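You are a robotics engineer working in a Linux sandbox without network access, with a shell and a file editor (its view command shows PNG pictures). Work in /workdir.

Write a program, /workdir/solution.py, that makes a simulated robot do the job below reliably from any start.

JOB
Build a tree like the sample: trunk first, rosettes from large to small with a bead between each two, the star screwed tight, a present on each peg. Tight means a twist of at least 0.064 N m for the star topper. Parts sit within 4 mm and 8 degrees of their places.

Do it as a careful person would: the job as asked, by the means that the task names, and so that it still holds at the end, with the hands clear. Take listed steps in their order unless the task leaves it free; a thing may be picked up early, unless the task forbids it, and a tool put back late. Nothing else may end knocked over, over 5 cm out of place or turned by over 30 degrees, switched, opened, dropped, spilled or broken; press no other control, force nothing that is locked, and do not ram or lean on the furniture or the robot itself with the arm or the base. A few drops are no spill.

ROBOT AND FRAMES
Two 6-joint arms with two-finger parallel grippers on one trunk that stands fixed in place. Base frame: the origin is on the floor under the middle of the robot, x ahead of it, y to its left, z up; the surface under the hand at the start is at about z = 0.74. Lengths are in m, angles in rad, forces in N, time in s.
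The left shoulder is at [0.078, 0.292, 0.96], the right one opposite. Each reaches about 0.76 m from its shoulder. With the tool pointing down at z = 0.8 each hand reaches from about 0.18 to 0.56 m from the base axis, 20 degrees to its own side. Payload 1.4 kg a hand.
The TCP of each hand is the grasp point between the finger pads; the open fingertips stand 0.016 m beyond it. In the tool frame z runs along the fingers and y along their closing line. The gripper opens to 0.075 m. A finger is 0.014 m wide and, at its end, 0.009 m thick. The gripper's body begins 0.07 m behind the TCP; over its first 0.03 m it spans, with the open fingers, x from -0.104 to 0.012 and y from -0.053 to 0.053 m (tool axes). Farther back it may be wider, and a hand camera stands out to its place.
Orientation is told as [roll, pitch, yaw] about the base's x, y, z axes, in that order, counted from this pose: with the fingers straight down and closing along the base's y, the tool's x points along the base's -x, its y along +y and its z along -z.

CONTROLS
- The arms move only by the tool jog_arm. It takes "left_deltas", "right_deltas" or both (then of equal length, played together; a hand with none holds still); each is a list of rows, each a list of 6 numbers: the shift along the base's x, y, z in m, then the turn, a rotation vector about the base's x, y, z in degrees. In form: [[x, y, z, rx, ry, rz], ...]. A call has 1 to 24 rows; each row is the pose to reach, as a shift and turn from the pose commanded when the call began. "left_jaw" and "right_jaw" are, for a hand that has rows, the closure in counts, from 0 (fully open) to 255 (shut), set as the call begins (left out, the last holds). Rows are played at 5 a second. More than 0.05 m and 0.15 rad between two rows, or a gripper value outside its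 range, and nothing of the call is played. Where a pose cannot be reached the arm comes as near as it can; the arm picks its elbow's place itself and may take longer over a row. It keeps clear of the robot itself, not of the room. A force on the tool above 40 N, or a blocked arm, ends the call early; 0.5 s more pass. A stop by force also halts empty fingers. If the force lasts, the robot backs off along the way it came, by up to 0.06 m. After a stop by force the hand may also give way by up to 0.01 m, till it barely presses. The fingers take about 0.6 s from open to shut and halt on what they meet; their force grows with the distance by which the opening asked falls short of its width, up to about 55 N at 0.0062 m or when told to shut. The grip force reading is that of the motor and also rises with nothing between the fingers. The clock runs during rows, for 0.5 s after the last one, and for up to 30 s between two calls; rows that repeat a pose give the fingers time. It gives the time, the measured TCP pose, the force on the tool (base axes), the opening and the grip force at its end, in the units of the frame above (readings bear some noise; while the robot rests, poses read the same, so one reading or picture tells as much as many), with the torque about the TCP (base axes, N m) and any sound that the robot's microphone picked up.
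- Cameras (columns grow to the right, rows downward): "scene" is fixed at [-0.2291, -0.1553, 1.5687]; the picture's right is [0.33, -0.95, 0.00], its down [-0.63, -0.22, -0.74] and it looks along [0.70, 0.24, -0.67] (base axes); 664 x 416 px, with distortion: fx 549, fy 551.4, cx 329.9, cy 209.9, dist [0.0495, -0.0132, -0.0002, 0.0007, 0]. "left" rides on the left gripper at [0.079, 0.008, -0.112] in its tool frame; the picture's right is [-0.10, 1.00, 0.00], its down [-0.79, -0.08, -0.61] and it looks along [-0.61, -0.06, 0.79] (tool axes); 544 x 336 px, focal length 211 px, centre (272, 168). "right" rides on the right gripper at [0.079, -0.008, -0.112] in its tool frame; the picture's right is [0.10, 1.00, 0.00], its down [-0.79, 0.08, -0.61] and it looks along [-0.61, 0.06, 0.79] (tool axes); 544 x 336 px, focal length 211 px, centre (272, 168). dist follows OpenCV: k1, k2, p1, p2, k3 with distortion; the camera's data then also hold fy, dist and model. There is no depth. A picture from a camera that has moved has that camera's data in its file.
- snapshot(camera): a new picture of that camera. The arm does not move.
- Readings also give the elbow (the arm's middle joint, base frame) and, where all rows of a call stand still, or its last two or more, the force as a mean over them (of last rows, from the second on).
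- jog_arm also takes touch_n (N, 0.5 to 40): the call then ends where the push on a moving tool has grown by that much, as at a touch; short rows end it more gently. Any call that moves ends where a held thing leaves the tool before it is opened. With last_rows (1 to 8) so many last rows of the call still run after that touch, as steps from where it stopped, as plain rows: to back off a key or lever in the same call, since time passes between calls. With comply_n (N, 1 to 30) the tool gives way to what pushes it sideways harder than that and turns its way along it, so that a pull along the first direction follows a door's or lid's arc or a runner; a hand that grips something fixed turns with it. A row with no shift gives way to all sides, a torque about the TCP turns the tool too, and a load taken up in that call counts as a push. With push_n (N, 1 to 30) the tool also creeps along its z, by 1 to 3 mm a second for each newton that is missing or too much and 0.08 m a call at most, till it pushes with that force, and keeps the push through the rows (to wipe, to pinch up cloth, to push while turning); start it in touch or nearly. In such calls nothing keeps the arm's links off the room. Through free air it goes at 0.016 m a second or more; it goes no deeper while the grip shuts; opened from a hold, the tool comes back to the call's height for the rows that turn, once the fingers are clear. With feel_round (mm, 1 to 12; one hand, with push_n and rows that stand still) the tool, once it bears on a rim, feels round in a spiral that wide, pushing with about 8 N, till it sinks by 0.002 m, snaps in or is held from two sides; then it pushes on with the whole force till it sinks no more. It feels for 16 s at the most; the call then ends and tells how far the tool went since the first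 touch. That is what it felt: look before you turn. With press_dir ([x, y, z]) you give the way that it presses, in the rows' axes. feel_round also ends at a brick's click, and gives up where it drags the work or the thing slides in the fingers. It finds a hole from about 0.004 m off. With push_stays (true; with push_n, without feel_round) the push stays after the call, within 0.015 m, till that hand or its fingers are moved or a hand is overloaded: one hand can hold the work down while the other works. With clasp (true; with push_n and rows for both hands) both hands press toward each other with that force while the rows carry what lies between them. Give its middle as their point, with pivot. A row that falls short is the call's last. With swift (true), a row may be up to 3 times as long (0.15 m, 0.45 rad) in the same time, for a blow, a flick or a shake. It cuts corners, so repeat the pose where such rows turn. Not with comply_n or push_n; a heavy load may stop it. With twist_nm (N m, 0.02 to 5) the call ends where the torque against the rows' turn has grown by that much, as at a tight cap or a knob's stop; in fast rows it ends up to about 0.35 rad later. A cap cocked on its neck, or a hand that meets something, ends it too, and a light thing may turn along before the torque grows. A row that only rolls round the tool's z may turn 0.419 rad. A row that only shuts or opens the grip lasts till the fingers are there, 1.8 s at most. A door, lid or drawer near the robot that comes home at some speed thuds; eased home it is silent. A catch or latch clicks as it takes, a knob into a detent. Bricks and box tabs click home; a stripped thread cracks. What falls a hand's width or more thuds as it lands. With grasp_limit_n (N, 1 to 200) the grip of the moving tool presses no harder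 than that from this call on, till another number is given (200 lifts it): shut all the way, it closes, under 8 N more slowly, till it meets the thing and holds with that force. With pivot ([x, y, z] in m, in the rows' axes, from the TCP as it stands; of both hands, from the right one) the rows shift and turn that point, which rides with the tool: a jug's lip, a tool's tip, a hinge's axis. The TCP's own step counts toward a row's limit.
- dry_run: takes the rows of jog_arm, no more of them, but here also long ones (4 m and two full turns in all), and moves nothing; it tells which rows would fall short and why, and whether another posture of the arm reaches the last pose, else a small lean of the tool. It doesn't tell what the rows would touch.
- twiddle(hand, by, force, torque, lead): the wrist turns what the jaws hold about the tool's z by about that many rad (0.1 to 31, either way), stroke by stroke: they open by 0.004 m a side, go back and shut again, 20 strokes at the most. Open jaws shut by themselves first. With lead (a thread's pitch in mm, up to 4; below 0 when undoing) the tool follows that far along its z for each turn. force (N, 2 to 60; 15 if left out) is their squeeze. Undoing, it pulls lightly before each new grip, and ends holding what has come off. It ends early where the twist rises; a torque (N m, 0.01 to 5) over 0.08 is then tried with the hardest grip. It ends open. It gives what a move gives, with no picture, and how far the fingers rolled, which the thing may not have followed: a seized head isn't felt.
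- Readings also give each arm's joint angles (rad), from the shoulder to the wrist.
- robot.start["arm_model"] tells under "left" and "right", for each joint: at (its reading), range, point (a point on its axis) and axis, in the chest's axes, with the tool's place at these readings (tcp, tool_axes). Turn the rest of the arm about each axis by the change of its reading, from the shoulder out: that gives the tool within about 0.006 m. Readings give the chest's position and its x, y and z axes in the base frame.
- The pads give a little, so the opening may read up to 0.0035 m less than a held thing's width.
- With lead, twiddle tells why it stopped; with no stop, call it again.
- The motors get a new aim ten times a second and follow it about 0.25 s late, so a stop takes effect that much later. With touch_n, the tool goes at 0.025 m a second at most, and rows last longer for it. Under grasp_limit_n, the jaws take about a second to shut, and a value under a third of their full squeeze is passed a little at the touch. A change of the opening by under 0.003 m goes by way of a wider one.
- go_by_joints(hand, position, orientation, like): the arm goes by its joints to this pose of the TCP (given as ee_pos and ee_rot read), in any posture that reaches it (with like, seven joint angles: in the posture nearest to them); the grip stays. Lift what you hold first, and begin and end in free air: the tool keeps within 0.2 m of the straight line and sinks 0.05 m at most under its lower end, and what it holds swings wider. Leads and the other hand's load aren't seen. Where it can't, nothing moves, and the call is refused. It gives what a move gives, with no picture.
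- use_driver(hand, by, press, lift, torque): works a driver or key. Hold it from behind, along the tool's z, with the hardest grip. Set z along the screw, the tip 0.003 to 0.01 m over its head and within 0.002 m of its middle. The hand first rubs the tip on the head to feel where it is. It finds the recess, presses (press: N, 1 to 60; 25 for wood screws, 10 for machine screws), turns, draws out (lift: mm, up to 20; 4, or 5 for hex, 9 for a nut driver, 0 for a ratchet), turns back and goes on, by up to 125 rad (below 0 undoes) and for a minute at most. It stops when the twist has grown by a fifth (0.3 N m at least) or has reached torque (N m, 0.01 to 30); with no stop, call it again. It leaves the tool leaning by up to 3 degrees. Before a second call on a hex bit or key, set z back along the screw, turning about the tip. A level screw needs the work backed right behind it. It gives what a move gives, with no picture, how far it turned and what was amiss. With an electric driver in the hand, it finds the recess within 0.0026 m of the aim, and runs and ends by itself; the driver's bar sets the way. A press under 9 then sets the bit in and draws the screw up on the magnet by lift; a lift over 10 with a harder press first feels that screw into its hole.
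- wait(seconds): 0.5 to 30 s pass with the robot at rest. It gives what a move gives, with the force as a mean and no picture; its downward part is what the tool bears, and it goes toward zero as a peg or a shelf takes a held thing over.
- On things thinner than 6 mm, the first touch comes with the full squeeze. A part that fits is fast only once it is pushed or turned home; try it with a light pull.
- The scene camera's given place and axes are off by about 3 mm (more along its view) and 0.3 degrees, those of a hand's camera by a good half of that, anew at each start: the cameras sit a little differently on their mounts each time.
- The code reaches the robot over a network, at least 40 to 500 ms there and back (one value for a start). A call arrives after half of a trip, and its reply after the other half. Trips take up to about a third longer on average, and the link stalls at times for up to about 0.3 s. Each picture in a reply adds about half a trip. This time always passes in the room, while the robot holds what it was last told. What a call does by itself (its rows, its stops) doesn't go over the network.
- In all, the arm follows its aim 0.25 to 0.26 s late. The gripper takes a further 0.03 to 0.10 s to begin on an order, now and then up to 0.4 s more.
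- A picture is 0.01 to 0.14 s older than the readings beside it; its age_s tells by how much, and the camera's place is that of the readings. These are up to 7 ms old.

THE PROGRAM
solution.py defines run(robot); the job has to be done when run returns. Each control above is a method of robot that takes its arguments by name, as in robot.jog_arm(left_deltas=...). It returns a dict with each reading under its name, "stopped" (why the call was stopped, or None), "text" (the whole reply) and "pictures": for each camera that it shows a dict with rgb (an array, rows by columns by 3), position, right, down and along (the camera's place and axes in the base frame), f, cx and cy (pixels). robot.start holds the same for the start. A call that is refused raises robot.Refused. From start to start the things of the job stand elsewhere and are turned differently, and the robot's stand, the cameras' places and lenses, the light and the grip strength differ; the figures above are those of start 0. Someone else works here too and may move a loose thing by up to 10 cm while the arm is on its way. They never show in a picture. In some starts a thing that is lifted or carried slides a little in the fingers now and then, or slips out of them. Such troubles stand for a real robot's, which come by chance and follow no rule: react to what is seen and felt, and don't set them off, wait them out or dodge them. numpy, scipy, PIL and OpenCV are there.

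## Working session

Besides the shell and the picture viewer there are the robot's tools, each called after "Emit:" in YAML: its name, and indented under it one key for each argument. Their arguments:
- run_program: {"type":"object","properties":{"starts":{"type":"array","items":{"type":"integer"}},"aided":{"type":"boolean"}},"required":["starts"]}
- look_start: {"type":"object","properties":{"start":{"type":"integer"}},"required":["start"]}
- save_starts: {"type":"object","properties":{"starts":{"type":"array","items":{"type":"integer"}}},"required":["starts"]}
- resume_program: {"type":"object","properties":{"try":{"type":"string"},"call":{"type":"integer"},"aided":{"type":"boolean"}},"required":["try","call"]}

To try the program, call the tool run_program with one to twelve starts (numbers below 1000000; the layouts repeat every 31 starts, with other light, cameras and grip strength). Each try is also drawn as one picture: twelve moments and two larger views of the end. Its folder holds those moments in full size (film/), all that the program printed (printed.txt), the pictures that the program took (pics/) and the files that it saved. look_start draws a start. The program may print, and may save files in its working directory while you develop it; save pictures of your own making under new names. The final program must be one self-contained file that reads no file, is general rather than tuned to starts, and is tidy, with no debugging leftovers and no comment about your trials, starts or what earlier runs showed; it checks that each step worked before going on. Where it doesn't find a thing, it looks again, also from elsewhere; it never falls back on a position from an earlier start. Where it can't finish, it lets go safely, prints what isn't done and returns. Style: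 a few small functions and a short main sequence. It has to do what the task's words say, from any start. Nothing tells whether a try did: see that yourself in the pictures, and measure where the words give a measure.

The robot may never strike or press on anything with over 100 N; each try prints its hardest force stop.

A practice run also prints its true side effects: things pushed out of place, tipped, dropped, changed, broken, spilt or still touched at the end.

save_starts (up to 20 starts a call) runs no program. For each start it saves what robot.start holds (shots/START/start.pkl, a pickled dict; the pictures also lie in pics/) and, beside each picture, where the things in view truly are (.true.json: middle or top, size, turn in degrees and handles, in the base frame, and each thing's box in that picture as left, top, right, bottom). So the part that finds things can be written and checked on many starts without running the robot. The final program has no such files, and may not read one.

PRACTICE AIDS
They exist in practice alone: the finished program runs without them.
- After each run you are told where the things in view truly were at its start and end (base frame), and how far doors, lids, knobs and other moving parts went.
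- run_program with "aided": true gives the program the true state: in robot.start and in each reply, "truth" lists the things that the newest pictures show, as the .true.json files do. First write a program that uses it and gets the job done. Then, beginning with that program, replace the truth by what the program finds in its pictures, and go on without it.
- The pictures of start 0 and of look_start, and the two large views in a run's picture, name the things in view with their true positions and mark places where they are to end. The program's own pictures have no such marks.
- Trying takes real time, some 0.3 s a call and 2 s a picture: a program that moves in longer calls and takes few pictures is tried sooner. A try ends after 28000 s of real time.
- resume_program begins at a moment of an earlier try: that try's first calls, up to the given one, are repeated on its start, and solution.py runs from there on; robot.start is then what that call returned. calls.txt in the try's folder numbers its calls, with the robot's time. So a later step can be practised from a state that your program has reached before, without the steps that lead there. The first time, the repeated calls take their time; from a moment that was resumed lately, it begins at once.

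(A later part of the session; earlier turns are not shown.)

```bash
cd /workdir; cat src/p1_geom.py src/p2_pic.py
```

```text
"""Builds the paper tree: trunk, rosettes and beads on the rod, the star on top, presents on the pegs."""
import functools
import itertools
from dataclasses import dataclass

import cv2
import numpy as np
from scipy.optimize import least_squares
from scipy.spatial.transform import Rotation

# The work, in metres. Heights of the stand count from the floor, those of parts from their foot.
TABLE, DECK, SHOULDER_OF_ROD, ROD_TOP = 0.740, 0.760, 0.9825, 0.9955
PEG_OFFSET, PEG_HEIGHT, STAR_MIDDLE = 0.088, 0.010, 0.043
ROSETTE_RADII, PAPER_RIM, PAPER_TOP = (0.070, 0.061, 0.052, 0.043, 0.034, 0.026), 0.006, 0.010
RADII = {"trunk": 0.015, "bead": 0.011, "rosette": 0.0105, "present": 0.014, "star": 0.025}
HEIGHTS = {"trunk": 0.028, "bead": 0.016, "rosette": 0.019, "present": 0.030, "star": 0.069}
GRIP_HEIGHTS = {"trunk": 0.009, "bead": 0.003, "rosette": 0.012, "present": 0.014, "star": 0.035}
PATCH_HEIGHTS = {"trunk": 0.014, "bead": 0.008, "rosette": 0.014, "present": -0.004, "star": 0.035}
PATCH_AREAS = {"trunk": 10e-4, "bead": 3.7e-4, "rosette": 3.8e-4, "present": 3.1e-4, "star": 13e-4}
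TREE = [("trunk", RADII["trunk"]),
        *[part for radius in ROSETTE_RADII for part in (("rosette", radius), ("bead", RADII["bead"]))][:-1],
        ("star", RADII["star"])]
PARTS = TREE + [("present", RADII["present"])] * 2
WALL_FROM_STAND, NEAREST_WALL = 0.505, 0.385

# The robot. Points on the hand are given in the tool's axes.
SIDES = ("left", "right")
OTHER = {"left": "right", "right": "left"}
OUTWARD = {"left": 1, "right": -1}
UP = np.array([0.0, 0.0, 1.0])
TOOL_DOWN = np.diag([-1.0, 1.0, -1.0])
UPPER_ARM, FOREARM, FOREARM_BEND, WRIST_DROP = 0.264, 0.2522, 0.2402, 0.0740
WRIST, WRIST_RANGE = np.array([-0.044, 0.0, -0.166]), np.array([1.536, 1.536, 2.059])
PAD_CORNER = np.array([0.0042, 0.0, 0.016])
CAMERA = np.array([0.079, 0.0, -0.112])
FULL_OPENING, GRIP_FORCE, GRIP_DEPTH, HOVER = 0.075, 15, 0.002, 0.013
STEPS_BACK = ((.05, 0, 0), (.12, 0, 0), (.02, .06, 0), (.07, .06, 0), (.03, .12, 0), (.14, .10, 0),
              (.03, .02, .025), (.03, .02, -.025), (.04, .08, .04), (.04, .08, -.04))


def unit(v):
    return v / np.linalg.norm(v, axis=-1, keepdims=True)


def cross(a, b):
    return np.array([a[1] * b[2] - a[2] * b[1], a[2] * b[0] - a[0] * b[2], a[0] * b[1] - a[1] * b[0]])


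def turn(vector):
    return cv2.Rodrigues(np.asarray(vector, float))[0]


def turn_vector(matrix):
    return Rotation.from_matrix(matrix).as_rotvec()


def heading(degrees):
    return np.array([np.cos(np.radians(degrees)), np.sin(np.radians(degrees)), 0.0])


def bearing(v):
    return np.degrees(np.arctan2(v[1], v[0]))


def wrap(angle, period=360.0):
    return (angle + period / 2) % period - period / 2


def at_height(point, z):
    return np.array([point[0], point[1], z])


@dataclass
class Pose:
    p: np.ndarray
    R: np.ndarray

    @staticmethod
    def aimed(point, yaw, tilt, local=np.zeros(3)):
        """Fingers heading `yaw` and raised by `tilt` from straight down, with tool point `local` at `point`."""
        R = turn(UP * np.radians(yaw)) @ turn([0, -np.radians(tilt), 0]) @ TOOL_DOWN
        return Pose(point - R @ local, R)

    @staticmethod
    def upright(foot, yaw=0.0):
        return Pose(np.array(foot, float), turn(UP * np.radians(yaw)))

    @property
    def yaw(self):
        return bearing(self.R[:, 1]) - 90

    @property
    def tilt(self):
        return np.degrees(np.arctan2(-self.R[2, 0], -self.R[2, 2]))

    def world(self, local):
        return local @ self.R.T + self.p

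    def local(self, world):
        return (world - self.p) @ self.R

    def shifted(self, shift):
        return Pose(self.p + shift, self.R)

    def turned(self, vector, pivot):
        R = turn(vector)
        return Pose(pivot + R @ (self.p - pivot), R @ self.R)

    def carrying(self, other):
        return Pose(self.world(other.p), self.R @ other.R)

    def seen_from(self, other):
        return Pose(other.local(self.p), other.R.T @ self.R)

    def toward(self, goal, share):
        return Pose(self.p + (goal.p - self.p) * share, turn(turn_vector(goal.R @ self.R.T) * share) @ self.R)

    def steps_to(self, goal, shift, angle):
        w = turn_vector(goal.R @ self.R.T)
        n = int(max(1, np.ceil(np.linalg.norm(goal.p - self.p) / shift), np.ceil(np.linalg.norm(w) / angle)))
        return [Pose(self.p + (goal.p - self.p) * k / n, turn(w * k / n) @ self.R) for k in range(1, n + 1)]


def arm_base(side):
    return np.array([0.06, 0.3 * OUTWARD[side], 0.96])


def radial(side, point):
    """The heading from an arm's first joint to a point."""
    return bearing(point - arm_base(side))


def posture(side, pose, offsets=np.zeros(3)):
    """Points and axes of the six joints for a tool pose, and the room (m) left to the nearest limit.

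    `offsets` is how far the wrist's joints truly stand from their readings."""
    base, wrist, along = arm_base(side), pose.world(WRIST), pose.R[:, 2]
    out = unit(at_height(wrist - base, 0))
    across = cross(UP, out)
    ahead = unit(cross(along, across))
    shoulder, bend = base + 0.02 * out, wrist + WRIST_DROP * cross(ahead, across)
    span = bend - shoulder
    length = np.linalg.norm(span)
    opening = np.arccos(np.clip((UPPER_ARM ** 2 + length ** 2 - FOREARM ** 2) / (2 * UPPER_ARM * length), -1, 1))
    rise = np.arctan2(span[2], span @ out) + opening
    elbow = shoulder + UPPER_ARM * (np.cos(rise) * out + np.sin(rise) * UP)
    slope = np.arctan2((bend - elbow)[2], (bend - elbow) @ out) - FOREARM_BEND
    pitch = slope - np.arctan2(ahead[2], ahead @ out) + np.pi / 2
    roll = np.arctan2(pose.R[:, 1] @ ahead, -pose.R[:, 0] @ ahead)
    angles = min(*(WRIST_RANGE - np.abs([pitch, np.arcsin(along @ across), roll] - offsets)), 3.0 - rise)
    room = min(UPPER_ARM + FOREARM - length, length - 0.10, 0.15 * angles, (wrist - base) @ out - 0.08)
    points = np.array([base, shoulder, elbow, bend, wrist, wrist])
    return points, np.array([UP, across, across, across, ahead, along]), room


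def paced(side, start, goal, depth=4):
    """Splits a step where it bends or straightens a nearly straight elbow, which the readings follow only slowly."""
    slack = [UPPER_ARM + FOREARM - np.linalg.norm(np.subtract(*posture(side, end)[0][[1, 3]])) for end in (start, goal)]
    if depth == 0 or np.ptp(slack) < 15 * max(min(slack), 0.005) ** 2:
        return [goal]
    middle = start.toward(goal, 0.5)
    return paced(side, start, middle, depth - 1) + paced(side, middle, goal, depth - 1)


def hand_spheres(opening):
    """Spheres (x, y, z, radius) in the tool's axes: first twelve for the fingers, then body and camera."""
    finger = [(-.001, .002, .011, .005), (-.004, .005, -.004, .009), (-.008, .012, -.030, .016),
              (-.002, .020, -.056, .017), (-.035, .012, -.055, .018), (-.070, .012, -.072, .016)]
    fingers = [(x, s * (y + opening / 2), z, r) for x, y, z, r in finger for s in (-1, 1)]
    body = [(x, y, -.084, .017) for x in (-.092, -.069, -.046, -.023, -.001) for y in (-.041, -.014, .014, .041)]
    motor = [(-.044, 0, z, .034) for z in (-.12, -.15, -.18)]
    camera = [(.084, 0, -.119, .021), (.050, 0, -.130, .012), (.020, 0, -.140, .012)]
    return np.array(fingers + body + motor + camera)


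def arm_spheres(joints, axes, pose, opening):
    local = hand_spheres(opening)
    links = np.vstack([np.linspace(joints[2], joints[3], 7), joints[4] + 0.055 * axes[4]])
    return np.vstack([np.c_[pose.world(local[:, :3]), local[:, 3]], np.c_[links, np.full(len(links), 0.04)]])


def gaps_to_columns(spheres, columns):
    """For each sphere, the gap to the nearest upright cylinder (x, y, radius, top)."""
    sideways = np.linalg.norm(spheres[:, None, :2] - columns[:, :2], axis=2) - columns[:, 2]
    above = spheres[:, 2:3] - columns[:, 3]
    inside = np.minimum(np.maximum(sideways, above), 0)
    return (np.hypot(np.maximum(sideways, 0), np.maximum(above, 0)) + inside).min(1) - spheres[:, 3]


class Calibration:
    """How a hand and a camera truly lie: six joint offsets, a shift of the arm, and the camera's seat."""
    SPREAD = np.r_[np.radians([.5, .6, .6, 2.2, 2.2, 2.2]), [.004] * 3, .0015, .0015, .003, np.radians([.25] * 3)]

    def __init__(self, name):
        self.name, self.values, self.shift = name, np.zeros(15), np.zeros(3)

    def set(self, values, pictures):
        self.values, self.shift = values, np.zeros(3)
        if self.name in SIDES:
            rest = Pose.aimed(arm_base(self.name) + [0.24, 0, 0], 0, 0)
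            self.shift = values[6:9] + rest.p - self.true(rest).p
        for picture in pictures:
            if picture.name == self.name:
                self.correct(picture)

    def true(self, read):
        points, axes, _ = posture(self.name, read)
        for point, axis, offset in zip(points[::-1], axes[::-1], self.values[5::-1]):
            read = read.turned(axis * offset, point)
        return read.shifted(self.shift)

    def reading(self, true):
        read = true
        for _ in range(3):
            read = read.carrying(true.seen_from(self.true(read)))
        return read

    def posture(self, true):
        points, axes, room = posture(self.name, true.shifted(-self.shift), self.values[3:6])
        return points + self.shift, axes, room

    def room(self, true):
        return self.posture(true)[2]

    def spheres(self, true, opening):
        return arm_spheres(*self.posture(true)[:2], true, opening)

    def correct(self, picture):
        picture.pose = picture.read.carrying(Pose(self.values[9:12], turn(self.values[12:])))
        if self.name in SIDES:
            picture.tool = self.true(picture.read_tool)
            picture.pose = picture.tool.carrying(picture.pose.seen_from(picture.read_tool))
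        return picture


@dataclass
class Space:
    """What one arm has to keep clear of, and what its hand is like meanwhile."""
    arm: Calibration
    columns: np.ndarray
    opening: float
    load: np.ndarray = None
    other_arm: np.ndarray = None

    def gap(self, pose):
        """The least gap round the arm at a pose; far below zero where it can't get there."""
        joints, axes, room = self.arm.posture(pose)
        if room < 0.004:
            return room - 0.1
        spheres = arm_spheres(joints, axes, pose, self.opening)
        least = (spheres[12:, 2] - spheres[12:, 3]).min() - TABLE
        if self.load is not None:
            spheres = np.vstack([spheres, np.c_[pose.world(self.load[:, :3]), self.load[:, 3]]])
        if self.other_arm is not None:
            apart = np.linalg.norm(spheres[:, None, :3] - self.other_arm[:, :3], axis=2)
            least = min(least, (apart - spheres[:, 3:] - self.other_arm[:, 3]).min() - 0.03)
        return min(least, gaps_to_columns(spheres, self.columns).min())

    def route(self, start, goal):
        """The shortest way by at most two via poses that widens its margin as it leaves its ends."""
        base, sign = arm_base(self.arm.name), OUTWARD[self.arm.name]
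        if self.gap(start) < 0:
            for lifted in (start.shifted(UP * up) for up in np.arange(0.01, 0.1, 0.01)):
                way = self.gap(lifted) > 0.002 and self.route(lifted, goal)
                if way:
                    return [lifted, *way]
        vias = [end.shifted(UP * up - heading(end.yaw) * back + end.R[:, 1] * aside) for end in (start, goal)
                for up, back, aside in STEPS_BACK]
        vias += [Pose.aimed(at_height(base + radius * heading(sign * yaw), z), sign * yaw, np.clip(goal.tilt, 25, 50))
                 for yaw in range(-60, 31, 15) for radius in (.31, .38, .46) for z in (.88, .97, 1.07)]
        nodes = [start, goal, *vias]
        ends = [(end.p, max(self.gap(end), 0)) for end in (start, goal)]
        lengths = np.array([[np.linalg.norm(a.p - b.p) + 0.15 * np.linalg.norm(a.R - b.R) for b in nodes] for a in nodes])

        @functools.cache
        def gaps(a, b):
            """Along a leg: the gap that there is and the one that is wanted."""
            found = [(1.0, 0.0)]
            for pose in nodes[a].steps_to(nodes[b], 0.02, 0.1)[:-1 if b == 1 else None]:
                found.append((self.gap(pose), min(0.035, *(gap + 0.2 * np.linalg.norm(pose.p - p) for p, gap in ends))))
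                if found[-1][0] < -0.006:
                    break
            return found

        @functools.cache
        def clear(leg, share, allowance):
            return all(gap >= share * wanted - allowance for gap, wanted in gaps(*leg))

        inner = [k for k in range(2, len(nodes)) if self.gap(nodes[k]) > 0.005]
        ways = [(0, *via, 1) for count in range(3) for via in itertools.permutations(inner, count)]
        ways.sort(key=lambda way: lengths[way[:-1], way[1:]].sum() + 0.05 * len(way))
        for margin, way in itertools.product(((0.85, 0.0003), (0.55, 0.001), (0.3, 0.0015), (0.2, 0.006)), ways):
            if all(clear(leg, *margin) for leg in (way[:2], way[-2:], way[1:3]) if len(leg) == 2):
                return [nodes[k] for k in way[1:]]
        return None


# Hue range (degrees) and least saturation of each material, in log ratios of red, green and blue.
COLOURS = {"red": (-15, 22, 0.40), "brown": (22, 50, 0.17), "wood": (48, 76, 0.17),
           "gold": (62, 92, 0.40), "brass": (52, 92, 0.22), "green": (112, 178, 0.22)}


class Picture:
    """One camera picture with white-balanced colour classes and the camera's pose."""

    def __init__(self, name, data, tool=None, opening=0.0):
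        self.name, self.tool, self.read_tool, self.opening = name, tool, tool, opening
        rgb = data["rgb"].astype(np.float32)
        axes = np.column_stack([data["right"], data["down"], data["along"]])
        self.read = self.pose = Pose(np.array(data["position"]), Rotation.from_matrix(axes).as_matrix())
        self.f = np.array([data["f"], data.get("fy", data["f"])])
        self.centre = np.array([data["cx"], data["cy"]]) - 0.5
        self.dist = np.array(data.get("dist", np.zeros(5)), float)
        logs = np.log(rgb + 6)
        ratios = logs[..., :2] - logs[..., 1:]
        plain = (rgb.min(2) > 70) & (rgb.max(2) < 250)
        ratios -= np.median(ratios[plain], axis=0)
        self.saturation = np.hypot(ratios[..., 0], ratios[..., 1])
        self.hue = np.degrees(np.arctan2(ratios[..., 1], ratios[..., 0]))
        self.light = rgb.mean(2) / np.median(rgb[plain])
        self.linear = (rgb / 255) ** 2.2
        self.shares = {"dark": np.clip((0.55 - self.light) * 5 + 0.5, 0, 1) * (self.saturation < 0.2)}

    def colour(self, *names):
        """How much each pixel looks like one of these materials, from 0 to 1."""
        for name in set(names) - set(self.shares):
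            low, high, least = COLOURS[name]
            self.shares[name] = (np.clip(np.minimum(self.hue - low, high - self.hue) / 8 + 0.5, 0, 1)
                                 * np.clip((self.saturation / least - 1) * 1.5 + 0.5, 0, 1) * (self.light > 0.05))
        return np.minimum(sum(self.shares[name] for name in names), 1).astype(np.float32)

    def project(self, points, pose=None):
        local = (pose or self.pose).local(points)
        flat = local[..., :2] / np.maximum(local[..., 2:], 1e-3)
        r2 = (flat ** 2).sum(-1, keepdims=True)
        return flat * (1 + self.dist[0] * r2 + self.dist[1] * r2 ** 2) * self.f + self.centre

    def rays(self, pixels):
        flat = (np.asarray(pixels, float) - self.centre) / self.f
        r2 = (flat ** 2).sum(-1, keepdims=True)
        flat = flat / (1 + self.dist[0] * r2 + self.dist[1] * r2 ** 2)
        return unit(np.concatenate([flat, np.ones_like(r2)], axis=-1)) @ self.pose.R.T

    def on_plane(self, pixels, z):
        rays = self.rays(pixels)
        return self.pose.p + rays * (z - self.pose.p[2]) / np.minimum(rays[..., 2:], -1e-3)

    def scale(self, point):
        """Pixels per metre at a point."""
        return self.f[0] / max(self.pose.local(point)[2], 1e-3)

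    def shows(self, points, margin=3):
        pixels = self.project(points)
        return ((pixels > margin) & (pixels < np.array(self.light.shape[::-1]) - 1 - margin)).all(-1)


def sample(image, pixels):
    pixels = np.asarray(pixels, np.float32)
    flat = pixels.reshape(-1, pixels.shape[-2], 2)
    values = cv2.remap(image.astype(np.float32), flat[..., 0], flat[..., 1], cv2.INTER_LINEAR)
    return values.reshape(pixels.shape[:-1] + image.shape[2:])


@dataclass
class Shape:
    """A union of convex pieces with its colours; `shown` is the range of heights where its outline can be trusted."""
    colours: tuple
    pieces: list
    shown: tuple = (-1.0, 1.0)


def lathe(*profile):
    angles = np.linspace(0, 2 * np.pi, 40, endpoint=False)
    return np.array([(r * np.cos(a), r * np.sin(a), z) for r, z in profile for a in angles])


def star_arm(degrees):
    corners = [(0, 0), (0.0143, degrees - 36), (0.026, degrees), (0.0143, degrees + 36)]
    return np.array([(r * np.sin(np.radians(a)), y, STAR_MIDDLE + r * np.cos(np.radians(a)))
                     for r, a in corners for y in (-0.005, 0.005)])


def fingertip(sign):
    corners = [(.0042, 0, 0), (.0042, .002, 0), (-.0058, 0, 0), (-.0058, .002, 0),
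               (.0057, 0, -.02), (.0057, .006, -.02), (-.0258, 0, -.02), (-.0258, .006, -.02)]
    return Shape(("dark",), [np.array(corners) * [1, sign, 1]], (-0.014, 1))


SHAPES = {
    "trunk": Shape(("brown",), [lathe((.0148, 0), (.0148, .028))]),
    "bead": Shape(("red",), [lathe((.0078, 0), (.0096, .002), (.0107, .005), (.0108, .008),
                                   (.0107, .011), (.0096, .014), (.0078, .016))]),
    "rosette": Shape(("brass", "brown"), [lathe((.0103, .009), (.0103, .019))], (.011, 1)),
    "present": Shape(("red", "brown", "gold"), [lathe((.014, 0), (.014, .024))]),
    "star": Shape(("brass",), [lathe((.0118, 0), (.0118, .0083), (.0056, .0168)), lathe((.0056, .01), (.0056, .03)),
                               *map(star_arm, range(0, 360, 72))]),
    "star's foot": Shape(("brass",), [lathe((.0118, 0), (.0118, .0083), (.0056, .0168))], (-1, .015)),
    "peg": Shape(("wood",), [lathe((.004, -PEG_HEIGHT), (.004, 0))]),
}


def bare_rod(bare_from):
    """The rod down from its tip, as far as no part covers it; on a full rod, the thread with the last hub."""
    shoulder, end = SHOULDER_OF_ROD - ROD_TOP, max(bare_from - ROD_TOP, -0.11)
    thread = lathe((.0028, shoulder), (.0028, 0))
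    if end > shoulder - 0.005:
        return Shape(("wood", "brass", "brown"), [thread, lathe((.0103, end - .01), (.0103, end))], (end - 0.008, 1))
    return Shape(("wood", "brass"), [thread, lathe((.004, end), (.004, shoulder))], (end + 0.004, 1))


def outline(picture, shape, pose, spacing=1.5):
    """Points on the silhouette in the shape's own axes, and their outward normals in the picture."""
    rims = []
    for piece in shape.pieces:
        hull = cv2.convexHull(picture.project(pose.world(piece)).astype(np.float32), returnPoints=False)[:, 0]
        rim = piece[np.r_[hull, hull[0]]]
        rims.append((rim, picture.project(pose.world(rim)).astype(np.float32)))
    points, normals = [], []
    for rim, pixels in rims:
        edges = np.diff(pixels, axis=0)
        run = np.r_[0, np.cumsum(np.linalg.norm(edges, axis=1))]
        marks = np.arange(spacing / 2, run[-1], max(spacing, run[-1] / 400))
        here = np.column_stack([np.interp(marks, run, column) for column in rim.T])
        keep = (here[:, 2] > shape.shown[0]) & (here[:, 2] < shape.shown[1]) & picture.shows(pose.world(here))
        for other in (other for _, other in rims if other is not pixels):
            keep &= np.array([cv2.pointPolygonTest(other, pixel, True) < -0.3
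                              for pixel in picture.project(pose.world(here)).tolist()], bool)
        points.append(here[keep])
        normals.append(unit(edges[np.searchsorted(run, marks[keep]) - 1, ::-1] * [1, -1]))
    return np.vstack(points), np.vstack(normals)


def find_edges(picture, member, pixels, normals, reach):
    """Along each normal: how far off the material's edge lies, to a fraction of a pixel, and how clear it is."""
    steps = np.arange(-reach - 2, reach + 2.01, 0.5)
    values = sample(member, pixels[:, None] + steps[:, None] * normals[:, None])
    windows = np.lib.stride_tricks.sliding_window_view(values, 9, axis=1)
    contrast = windows[..., :4].mean(2) - windows[..., 5:].mean(2)
    best = np.argmax(contrast - 0.02 * np.abs(steps[4:-4]), axis=1)
    offset, clear = steps[4:-4][best], contrast[np.arange(len(best)), best]
    for _ in range(2):
        line = pixels[:, None] + (offset[:, None] + np.linspace(-2, 2, 17))[..., None] * normals[:, None]
        colours = sample(picture.linear, line)
        jump = colours[:, 0] - colours[:, -1]
        inside = ((colours - colours[:, -1:]) * jump[:, None]).sum(2) / ((jump ** 2).sum(1, keepdims=True) + 1e-6)
        offset = offset + np.clip(4 * np.clip(inside, 0, 1).mean(1) - 2, -1, 1)
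    strength = np.linalg.norm(colours[:, 0] ** 0.45 - colours[:, -1] ** 0.45, axis=1)
    return offset, np.clip(clear, 0, 1) * np.clip(strength / 0.12, 0, 1), line[:, -1]


@dataclass
class Fit:
    pose: Pose
    support: float


def fit_shape(picture, shape, pose, rise=0.02, depth=0.0, lean=0.0, reach=3.0, behind=None):
    """Fits the outline by shifting it across the view; `rise`, `depth` and `lean` are the spreads it is allowed.

    Its support is the share of the outline borne out, leaving aside what the colour `behind` covers."""
    member = picture.colour(*shape.colours)
    view = unit(pose.p - picture.pose.p)
    side = unit(cross(view, pose.R[:, 2]))
    moves = np.array([side, cross(side, view), view])
    spread = np.array([0.02, rise, depth + 1e-7, lean + 1e-7])

    def moved(state):
        return Pose(pose.p + state[:3] @ moves, turn(view * state[3]) @ pose.R)

    state, support = np.zeros(4), 0.0
    for search in (reach, 2.0, 1.5):
        points, normals = outline(picture, shape, moved(state))
        if len(points) < 6:
            return Fit(pose, 0.0)
        pixels = picture.project(moved(state).world(points))
        miss, clear, beyond = find_edges(picture, member, pixels, normals, search)
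        shown = sample(picture.colour(behind), beyond) < 0.4 if behind else np.ones(len(points))
        slopes = np.column_stack([((picture.project(moved(state + nudge).world(points)) - pixels) * normals).sum(1)
                                  for nudge in np.eye(4) * 1e-4]) / 1e-4
        step = np.zeros(4)
        for width in (search, 1.0, 0.5, 0.5):
            weights = shown * clear ** 2 / (1 + ((miss - slopes @ step) / width) ** 2) ** 2 / 0.4 ** 2
            step = np.linalg.solve(slopes.T * weights @ slopes + np.diag(spread ** -2.0),
                                   slopes.T @ (weights * miss) - state / spread ** 2)
        state = state + step
        borne_out = (clear > 0.35) & (np.abs(miss - slopes @ step) < 0.9)
        support = np.sum(borne_out * shown) / max(shown.sum(), 0.3 * len(points))
    return Fit(moved(state), support)


def search_shape(picture, shape, pose, radius, rise=None, behind=None):
    """The place across the view, within a radius, where the picture holds most of a blob of this shape."""
    pieces = [picture.project(pose.world(piece)) for piece in shape.pieces]
    reach = int(radius * picture.scale(pose.p)) + 1
    low = np.floor(np.vstack(pieces).min(0)).astype(int) - 4
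    size = np.ceil(np.vstack(pieces).max(0)).astype(int) + 4 - low
    if size.max() > 600 or reach > 300:
        return Fit(pose, 0.0)
    body = np.zeros(size[::-1], np.uint8)
    for pixels in pieces:
        cv2.fillConvexPoly(body, cv2.convexHull(np.round((pixels - low) * 8).astype(np.int32)), 1, shift=3)

    def match(image, pattern):
        window = cv2.warpAffine(image, np.float32(np.c_[np.eye(2), reach - low]), tuple(size + 2 * reach))
        return cv2.matchTemplate(window, pattern.astype(np.float32), cv2.TM_CCORR).ravel() / body.sum()

    scores = match(picture.colour(*shape.colours), 1.6 * body - 0.6 * cv2.dilate(body, np.ones((7, 7), np.uint8)))
    if behind:
        scores += match(picture.colour(behind), 0.5 * body)
    shifts = np.stack(np.meshgrid(*[np.arange(-reach, reach + 1)] * 2), axis=-1).reshape(-1, 2)
    up = unit(picture.project(pose.p + UP * 0.001) - picture.project(pose.p))
    far = ((shifts @ [up[1], -up[0]]) ** 2 + (shifts @ up * radius / (rise or radius)) ** 2) / reach ** 2
    best = np.argmax(scores - 0.1 * far)
    ray = picture.rays(picture.project(pose.p) + shifts[best])
    return Fit(Pose(picture.pose.p + ray * np.linalg.norm(pose.p - picture.pose.p), pose.R), scores[best])


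def locate(picture, shape, pose, radius, rise=None, behind=None, **freedom):
    start = search_shape(picture, shape, pose, radius, rise, behind).pose
    return fit_shape(picture, shape, start, rise or radius, behind=behind, **freedom)


def triangulate(pictures, points, level):
    """The point where the cameras' rays through these points meet, at about the given height."""
    rows, values = [UP / 0.003], [level / 0.003]
    for picture, point in zip(pictures, points):
        view = unit(point - picture.pose.p)
        side = unit(cross(view, UP))
        rows += [side / 0.0008, cross(side, view) / 0.0005]
        values += [row @ point for row in rows[-2:]]
    return np.linalg.lstsq(np.array(rows), np.array(values), rcond=None)[0]


def find_standing(pictures, shape, pose):
    """The pose of a part that stands on the table near this one, by both pictures or else by one; or None."""
    for used, least in ((pictures, 0.5), (pictures[:1], 0.7), (pictures[1:], 0.7)):
        found = pose
        for radius in 0.025, 0.004:
            fits = [locate(picture, shape, found, radius) for picture in used]
            found = Pose(triangulate(used, [fit.pose.p for fit in fits], TABLE), pose.R)
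        if min(fit.support for fit in fits) > least and abs(found.p[2] - TABLE) < 0.009:
            return found
    return None
```

```bash
cd /workdir; cat src/p3_map.py src/p4_rig.py
```

```text
@dataclass(eq=False)
class Thing:
    kind: str
    pose: Pose
    radius: float

    @property
    def height(self):
        return HEIGHTS[self.kind]

    @property
    def middle(self):
        return self.pose.world(UP * self.height / 2)

    def matches(self, kind, radius=None):
        return self.kind == kind and (radius is None or abs(self.radius - radius) < 0.0045)


@dataclass(eq=False)
class Sighting:
    """Where a picture shows the middle of a part's coloured patch."""
    picture: Picture
    kind: str
    pixel: np.ndarray

    @property
    def foot(self):
        return at_height(self.picture.on_plane(self.pixel, TABLE + PATCH_HEIGHTS[self.kind]), TABLE)


def blobs(picture, colour):
    """Middle, pixel count and surrounding pixels of each patch of a colour."""
    mask = cv2.morphologyEx((picture.colour(colour) > 0.5).astype(np.uint8), cv2.MORPH_CLOSE, np.ones((2, 2)),
                            anchor=(0, 0))
    count, labels, stats, middles = cv2.connectedComponentsWithStats(mask)
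    for label in np.flatnonzero(stats[:, 4] >= 10)[1:]:
        patch = (labels == label).astype(np.uint8)
        yield middles[label], stats[label, 4], cv2.dilate(patch, np.ones((7, 7))) > patch


def spot_parts(picture):
    """Patches of colour that may be loose parts, told apart by their size and what lies round them."""
    found = []
    for colour in ("brown", "red", "gold", "brass"):
        for pixel, area, rim in blobs(picture, colour):
            red, green, brass = (picture.colour(name)[rim].mean() for name in ("red", "green", "brass"))
            kind = {"brown": "trunk" if brass + red < 0.2 else None, "red": "bead" if brass < 0.035 else "present",
                    "gold": "rosette" if red < 0.1 and green > 0.35 else None,
                    "brass": "star" if red < 0.1 and green < 0.5 else None}[colour]
            if kind:
                sighting = Sighting(picture, kind, pixel)
                size = area / picture.scale(sighting.foot) ** 2 / PATCH_AREAS[kind]
                if 0.4 < size < 2.5 and np.all(np.abs(sighting.foot[:2] - [0.52, 0]) < [0.38, 0.7]):
                    found.append(sighting)
    return found


def group_sightings(sightings, gate):
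    """Sightings of one kind that meet on the table, one for each picture, the best attested first."""
    groups, feet = [], {sighting: sighting.foot for sighting in sightings}

    def company(leader):
        near = {s: np.linalg.norm(foot - feet[leader]) for s, foot in feet.items() if s.kind == leader.kind}
        return list({s.picture: s for s in sorted(near, key=near.get, reverse=True) if near[s] < gate}.values())

    while feet:
        groups.append(max(map(company, feet), key=len))
        for sighting in groups[-1]:
            del feet[sighting]
    return groups


def middle_of(group):
    weights = [(s.picture.scale(s.foot) * s.picture.rays(s.pixel)[2]) ** 2 for s in group]
    return np.average([s.foot for s in group], axis=0, weights=weights)


def sharpened(sightings):
    """The sightings whose outline bears them out, set to a fraction of a pixel."""
    kept = []
    for s in sightings:
        fit = fit_shape(s.picture, SHAPES[s.kind], Pose.upright(s.foot))
        if s.kind == "star":
            kept.append(s)
        elif fit.support > 0.55:
            kept.append(Sighting(s.picture, s.kind, s.picture.project(fit.pose.world(UP * PATCH_HEIGHTS[s.kind]))))
    return kept


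def guess_wrist_offsets(calibration, sightings, settled):
    """Tries wrist offsets on a grid for the best agreement of one hand's sightings with each other and the rest."""
    own = [s for s in sightings if s.picture.name == calibration.name]
    others = [s for s in sightings if s.picture.name in settled]
    pairs = np.array([[a.kind == b.kind and a.picture is not b.picture for b in own + others] for a in own])
    fixed = [s.foot for s in others]

    def agreement(degrees):
        calibration.set(np.r_[0, 0, 0, np.radians(degrees), np.zeros(9)], {s.picture for s in own})
        feet = np.array([s.foot for s in own] + fixed)
        gaps = ((feet[:len(own), None] - feet) ** 2).sum(2)
        return (np.exp(-gaps / (2 * 0.012 ** 2)) * pairs).sum() - 0.05 * np.square(degrees).sum()

    if own:
        agreement(max(itertools.product(np.arange(-6.8, 6.9, 1.7), repeat=3), key=agreement))


def spot_fingertips(picture):
    """Each fingertip's place in the tool's axes, and the pixel where it shows."""
    for sign in (-1, 1):
        tip = np.array([0, sign * picture.opening / 2, PAD_CORNER[2]])
        fit = fit_shape(picture, fingertip(sign), Pose(picture.tool.world(tip), picture.tool.R), reach=7.0)
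        if fit.support > 0.75:
            yield picture, tip, picture.project(fit.pose.p)


def adjust(calibrations, pictures, groups, tips, noise):
    """Fits the calibrations and the parts' places to all sightings at once."""
    groups = [group for group in groups if len(group) > 1 and group[0].kind != "star"]
    heights = [TABLE + PATCH_HEIGHTS[group[0].kind] for group in groups]
    seen = {picture: [(k, s.pixel) for k, group in enumerate(groups) for s in group if s.picture is picture]
            for picture in pictures}
    spread = np.tile(Calibration.SPREAD, len(calibrations))

    def misses(x):
        for calibration, values in zip(calibrations.values(), (x[:len(spread)] * spread).reshape(-1, 15)):
            if (calibration.values != values).any():
                calibration.set(values, pictures)
        points = np.column_stack([x[len(spread):].reshape(-1, 2) / 1000, heights])
        pixels = [picture.project(points[k]) - pixel for picture in pictures for k, pixel in seen[picture]]
        pixels += [picture.project(picture.tool.world(tip)) - pixel for picture, tip, pixel in tips]
        errors = np.ravel(pixels) / noise
        return np.r_[x[:len(spread)], np.sign(errors) * np.sqrt(4 * np.log1p(errors ** 2 / 4))]

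    start = np.r_[np.concatenate([c.values for c in calibrations.values()]) / spread,
                  np.ravel([middle_of(group)[:2] * 1000 for group in groups])]
    misses(least_squares(misses, start, max_nfev=12, ftol=1e-3).x)


def rosette_radius(pictures, foot):
    """The size whose paper best covers the green round a hub."""
    radii, reaches = np.arange(0.014, 0.085, 0.001), []
    for picture, angle in itertools.product(pictures, range(0, 360, 15)):
        spoke = foot + UP * 0.005 + np.outer(radii, heading(angle))
        if abs(heading(angle) @ unit(foot - picture.pose.p)) < 0.6 and picture.shows(spoke[[0, 10]]).all():
            green = sample(picture.colour("green"), picture.project(spoke))
            end = np.argmax(np.cumsum(green - 0.5) - 0.3 * np.cumsum(np.cumsum(green < 0.2) > 8))
            if green[:end + 1].mean() > 0.6 and picture.shows(spoke[min(end + 4, len(radii) - 1)]):
                reaches.append(radii[end] + PAPER_RIM)
    return np.median(reaches or [0.0])


def star_pose(pictures, foot, radius=0.012):
    """The star's place and the direction of its plate, from its silhouettes."""
    pictures = [picture for picture in pictures if picture.shows(foot + UP * STAR_MIDDLE, 10)]

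    def fits(yaw, method):
        return [method(picture, SHAPES["star"], Pose.upright(foot, yaw), radius) for picture in pictures]

    def best(yaws, method):
        return max(yaws, key=lambda yaw: sum(
            fit.support * picture.scale(foot) for fit, picture in zip(fits(yaw, method), pictures)))

    yaw = best(best(range(0, 180, 10), search_shape) + np.arange(-20, 21, 4), locate)
    group = [Sighting(picture, "star", picture.project(fit.pose.world(UP * PATCH_HEIGHTS["star"])))
             for fit, picture in zip(fits(yaw, search_shape), pictures) if fit.support > 0.55]
    return Pose.upright(middle_of(group), yaw) if group else None


def find_parts(pictures, sightings):
    """The loose parts that at least two pictures agree on."""
    things = []
    for group in group_sightings(sightings, 0.018):
        kind, foot = group[0].kind, middle_of(group)
        if len(group) > 1:
            pose = star_pose(pictures, foot) if kind == "star" else Pose.upright(foot)
            radius = rosette_radius(pictures, foot) if kind == "rosette" else RADII[kind]
            if pose and radius and all(np.linalg.norm(pose.p - thing.pose.p) > RADII[kind] + 0.01 for thing in things):
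                things.append(Thing(kind, pose, radius))
    return things


def evidence(pictures, colour, patterns):
    """For each pattern of points, how much of a colour the pictures show there."""
    return np.concatenate([sum(sample(picture.colour(colour), picture.project(part)).mean(-1) for picture in pictures)
                           for part in np.array_split(patterns, len(patterns) // 20000 + 1)])


def upright_line(low, high):
    return np.outer(np.linspace(low, high, 12), UP)


def find_pattern(pictures, colour, low, high, step, pattern):
    """Where on the floor, between two corners, a pattern of points shows most of a colour; and how much."""
    grid = np.stack(np.meshgrid(*(np.arange(a, b, step) for a, b in zip(low, high)), 0), axis=-1).reshape(-1, 3)
    scores = evidence(pictures, colour, grid[:, None] + pattern)
    top = (scores >= 0.9 * scores.max()) & (np.linalg.norm(grid - grid[scores.argmax()], axis=1) < 8 * step)
    return grid[top].mean(0), scores.max()


def find_tree(pictures, low, high):
    """The foot of a built tree between two corners."""
    cone = np.array([0.8 * radius * heading(angle) + UP * (DECK + 0.033 + 0.035 * level)
                     for level, radius in enumerate(ROSETTE_RADII) for angle in range(0, 360, 36)])
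    return find_pattern(pictures, "green", low, high, 0.005, cone)[0]


def stand_from_pegs(pictures, axis, doubt):
    """The stand's pose at the rod's tip, from its two pegs round an axis that may be this far off; or None."""
    def search(yaw):
        pegs = [sign * PEG_OFFSET * heading(yaw) + UP * (DECK + up) for sign in (-1, 1) for up in (0.003, 0.007)]
        return *find_pattern(pictures, "wood", axis[:2] - doubt, axis[:2] + doubt + 1e-4, 0.001, np.array(pegs)), yaw

    foot, score, yaw = max(map(search, range(180)), key=lambda found: found[1])
    return Pose.upright(at_height(foot, ROD_TOP), yaw) if score > 0.7 else None


def find_stand(pictures, bare_from):
    """The stand's pose from the rod above `bare_from` and the pegs; or None."""
    line = upright_line(bare_from, SHOULDER_OF_ROD)
    near, _ = find_pattern(pictures, "wood", (0.3, -0.3), (0.75, 0.3), 0.003, line)
    rod, score = find_pattern(pictures, "wood", near[:2] - 0.006, near[:2] + 0.006, 0.0005, line)
    return stand_from_pegs(pictures, rod, 0) if score > 1.2 else None


class Trouble(Exception):
    """A step did not work; the message says what was seen or felt."""


class Hands:
    """The robot, moved in true poses. It tracks where each arm was told to be."""

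    def __init__(self, robot):
        self.robot, self.state = robot, robot.start
        self.calibrations = {name: Calibration(name) for name in (*SIDES, "scene")}
        self.told = {side: self.read(side) for side in SIDES}

    def read(self, side):
        angles = self.state[side + "_ee_rot"]
        return Pose(np.array(self.state[side + "_ee_pos"]), Rotation.from_euler("xyz", angles).as_matrix() @ TOOL_DOWN)

    def pose(self, side):
        return self.calibrations[side].true(self.read(side))

    def aim(self, side):
        return self.calibrations[side].true(self.told[side])

    def opening(self, side):
        return self.state[side + "_gripper_width"]

    def spheres(self, side):
        return self.calibrations[side].spheres(self.pose(side), self.opening(side))

    def snap(self, name):
        data = self.robot.snapshot(camera=name)["pictures"][name]
        hand = (self.read(name), self.opening(name)) if name in SIDES else ()
        return self.calibrations[name].correct(Picture(name, data, *hand))

    def play(self, side, poses, step=0.04, angle=0.13, opening=None, **options):
        """Moves through the poses; returns why the arm stopped short of the last, if it did."""
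        rows = [self.told[side]]
        for pose in poses:
            for row in rows[-1].steps_to(self.calibrations[side].reading(pose), step, angle):
                rows += paced(side, rows[-1], row)
        if opening is not None:
            options[side + "_jaw"] = int(np.clip(round(255 * (1 - opening / FULL_OPENING)), 0, 255))
        for first in range(1, len(rows), 24):
            told, batch = self.told[side], rows[first:first + 24]
            deltas = [np.r_[row.p - told.p, np.degrees(turn_vector(row.R @ told.R.T))].tolist() for row in batch]
            self.state = self.robot.jog_arm(**{side + "_deltas": deltas}, **options)
            stop = self.state["stopped"] or next((key for key in self.state if "out of reach" in key), None)
            self.told[side] = self.read(side) if stop else batch[-1]
            if stop:
                return stop
        return None

    def move(self, side, *poses, **options):
        stop = self.play(side, poses, **options)
        if stop:
            raise Trouble(f"the {side} arm stopped: {stop}")

    def rest(self, side):
        aim = self.aim(side)
        self.move(side, *[aim] * (3 if self.calibrations[side].room(aim) > 0.015 else 9))

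    def trust_reading(self, side, share=1.0):
        """Takes a share of the arm's lag in free air as lasting, so that the next move makes up for it."""
        self.told[side] = self.told[side].toward(self.read(side), share)

    def settle(self, side, goal, tolerance, point=PAD_CORNER):
        """Nudges the arm till a point of the tool lies within (sideways, vertical) limits of its goal.

        A stretched arm answers a nudge late and too strongly."""
        room = self.calibrations[side].room(goal)
        gain = np.array([0.9, 0.9, 0.7]) * np.interp(room, (0.008, 0.025), (0.4, 1))
        for _ in range(5):
            if room < 0.015:
                self.rest(side)
            miss = self.pose(side).world(point) - goal.world(point)
            if np.linalg.norm(miss[:2]) < tolerance[0] and abs(miss[2]) < tolerance[1]:
                break
            self.told[side] = self.told[side].shifted(miss * gain)
            self.move(side, goal)

    def set_fingers(self, side, opening, force=None):
        options = {"grasp_limit_n": force} if force else {}
        self.play(side, [self.aim(side)] * (5 if force else 2), opening=opening, **options)
        return self.opening(side)


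class Bench:
    """What is known of the work: the stand, the sample, the loose parts and those in place."""

    def __init__(self):
        self.stand = self.sample = self.table = None
        self.wall, self.loose, self.placed = NEAREST_WALL, [], []

    @property
    def tree(self):
        return [part for part in self.placed if part.kind != "present"]

    @property
    def stack_top(self):
        return DECK + sum(part.height for part in self.tree)

    def peg(self, side):
        """The pose of the top of the peg on one arm's side."""
        tops = [self.stand.world(np.array([sign * PEG_OFFSET, 0, DECK + PEG_HEIGHT - ROD_TOP])) for sign in (-1, 1)]
        return Pose.upright(max(tops, key=lambda top: top[1] * OUTWARD[side]))

    def free_pegs(self):
        return [side for side in SIDES if all(np.linalg.norm(part.pose.p - self.peg(side).p) > 0.03 for part in self.placed)]

    def shift_stand(self, stand):
        for part in self.placed:
            part.pose = stand.carrying(part.pose.seen_from(self.stand))
        self.stand = stand

    def whole_tree(self):
        feet = DECK + np.cumsum([0] + [HEIGHTS[kind] for kind, _ in TREE])
        return [Thing(kind, Pose.upright(at_height(self.stand.p, z)), radius) for (kind, radius), z in zip(TREE, feet)]

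    def tree_before(self, thing):
        """The tree as it will stand when a part's last turn has come."""
        tree = self.whole_tree()
        return tree[:max((k for k, part in enumerate(TREE) if thing.matches(*part)), default=len(TREE))]

    def columns(self, things):
        """The robot's body, the room and the given things as upright cylinders (x, y, radius, top)."""
        columns = [(-99.84, 0, 100, 0.875), *((*arm_base(side)[:2], 0.07, 1.04) for side in SIDES)]
        if self.stand:
            deck = [(x, 0, .061) for x in (-.048, 0, .048)] + [(x, y, .025) for x in (-.083, .083) for y in (-.035, .035)]
            columns += [(*self.stand.world(np.array([x, y, 0]))[:2], radius, DECK) for x, y, radius in deck]
            columns += [(*self.stand.p[:2], 0.004, ROD_TOP), (0.4, self.wall + 100, 100, 2)]
            columns += [(*self.sample[:2], 0.11, 0.8), (*self.sample[:2], 0.06, 1.06)]
        for thing in things:
            top = thing.middle[2] + thing.height / 2
            if thing.kind == "rosette":
                columns.append((*thing.middle[:2], thing.radius, top - thing.height + PAPER_TOP))
            columns.append((*thing.middle[:2], RADII[thing.kind], top))
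        return np.array(columns)

    def things(self):
        return self.loose + self.placed

    def all_found(self):
        found = sorted(self.things(), key=lambda thing: (thing.kind, thing.radius))
        return len(found) == len(PARTS) and all(thing.matches(*part) for thing, part in zip(found, sorted(PARTS)))

    def may_be_loose(self, sighting):
        """False for what shows of the sample, of the parts in place, or of other work."""
        foot, ray = sighting.foot, sighting.picture.rays(sighting.pixel)
        hidden = any(np.linalg.norm(cross(part.middle - sighting.picture.pose.p, ray)) < part.height * 0.8
                     for part in self.placed)
        on_stand = np.all(np.abs(self.stand.local(foot)[:2]) < [0.11, 0.055])
        of_sample = np.linalg.norm((foot - self.sample)[:2] - [0.02, 0]) < 0.13 or foot[0] > self.sample[0]
        return not (hidden or on_stand or of_sample) and abs(foot[1] - self.stand.p[1]) < 0.58

    def sightings(self, pictures):
        return sharpened([s for picture in pictures for s in spot_parts(picture) if self.may_be_loose(s)])

    def calibrate(self, calibrations, pictures):
        """Learns the arms' and cameras' errors from the first pictures; False if they don't show the stand."""
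        sightings = [s for picture in pictures for s in spot_parts(picture)]
        guess_wrist_offsets(calibrations["left"], sightings, ["scene"])
        guess_wrist_offsets(calibrations["right"], sightings, ["scene", "left"])
        tips = [tip for picture in pictures if picture.name in SIDES for tip in spot_fingertips(picture)]
        adjust(calibrations, pictures, group_sightings(sightings, 0.025), tips, noise=1.5)
        for noise in (0.8, 0.3):
            self.stand = find_stand(pictures, DECK + 0.01)
            if not self.stand:
                return False
            self.sample = find_tree(pictures, self.stand.p[:2] + [0.2, -0.4], self.stand.p[:2] + [0.55, 0.4])
            self.wall = self.stand.p[1] + WALL_FROM_STAND
            adjust(calibrations, pictures, group_sightings(self.sightings(pictures), 0.02), tips, noise)
        return True

    def update(self, pictures):
        if self.stack_top < SHOULDER_OF_ROD - 0.03:
            self.shift_stand(find_stand(pictures, self.stack_top + 0.005) or self.stand)
        elif len(self.free_pegs()) == 2:
            axis = find_tree(pictures, self.stand.p[:2] - 0.11, self.stand.p[:2] + 0.11)
            self.shift_stand(stand_from_pegs(pictures, axis, 0.007) or self.stand)
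        self.loose = find_parts(pictures, self.sightings(pictures))
        if self.table is None:
            self.table = np.array([self.stand.p[:2], *(thing.pose.p[:2] for thing in self.loose)])
```

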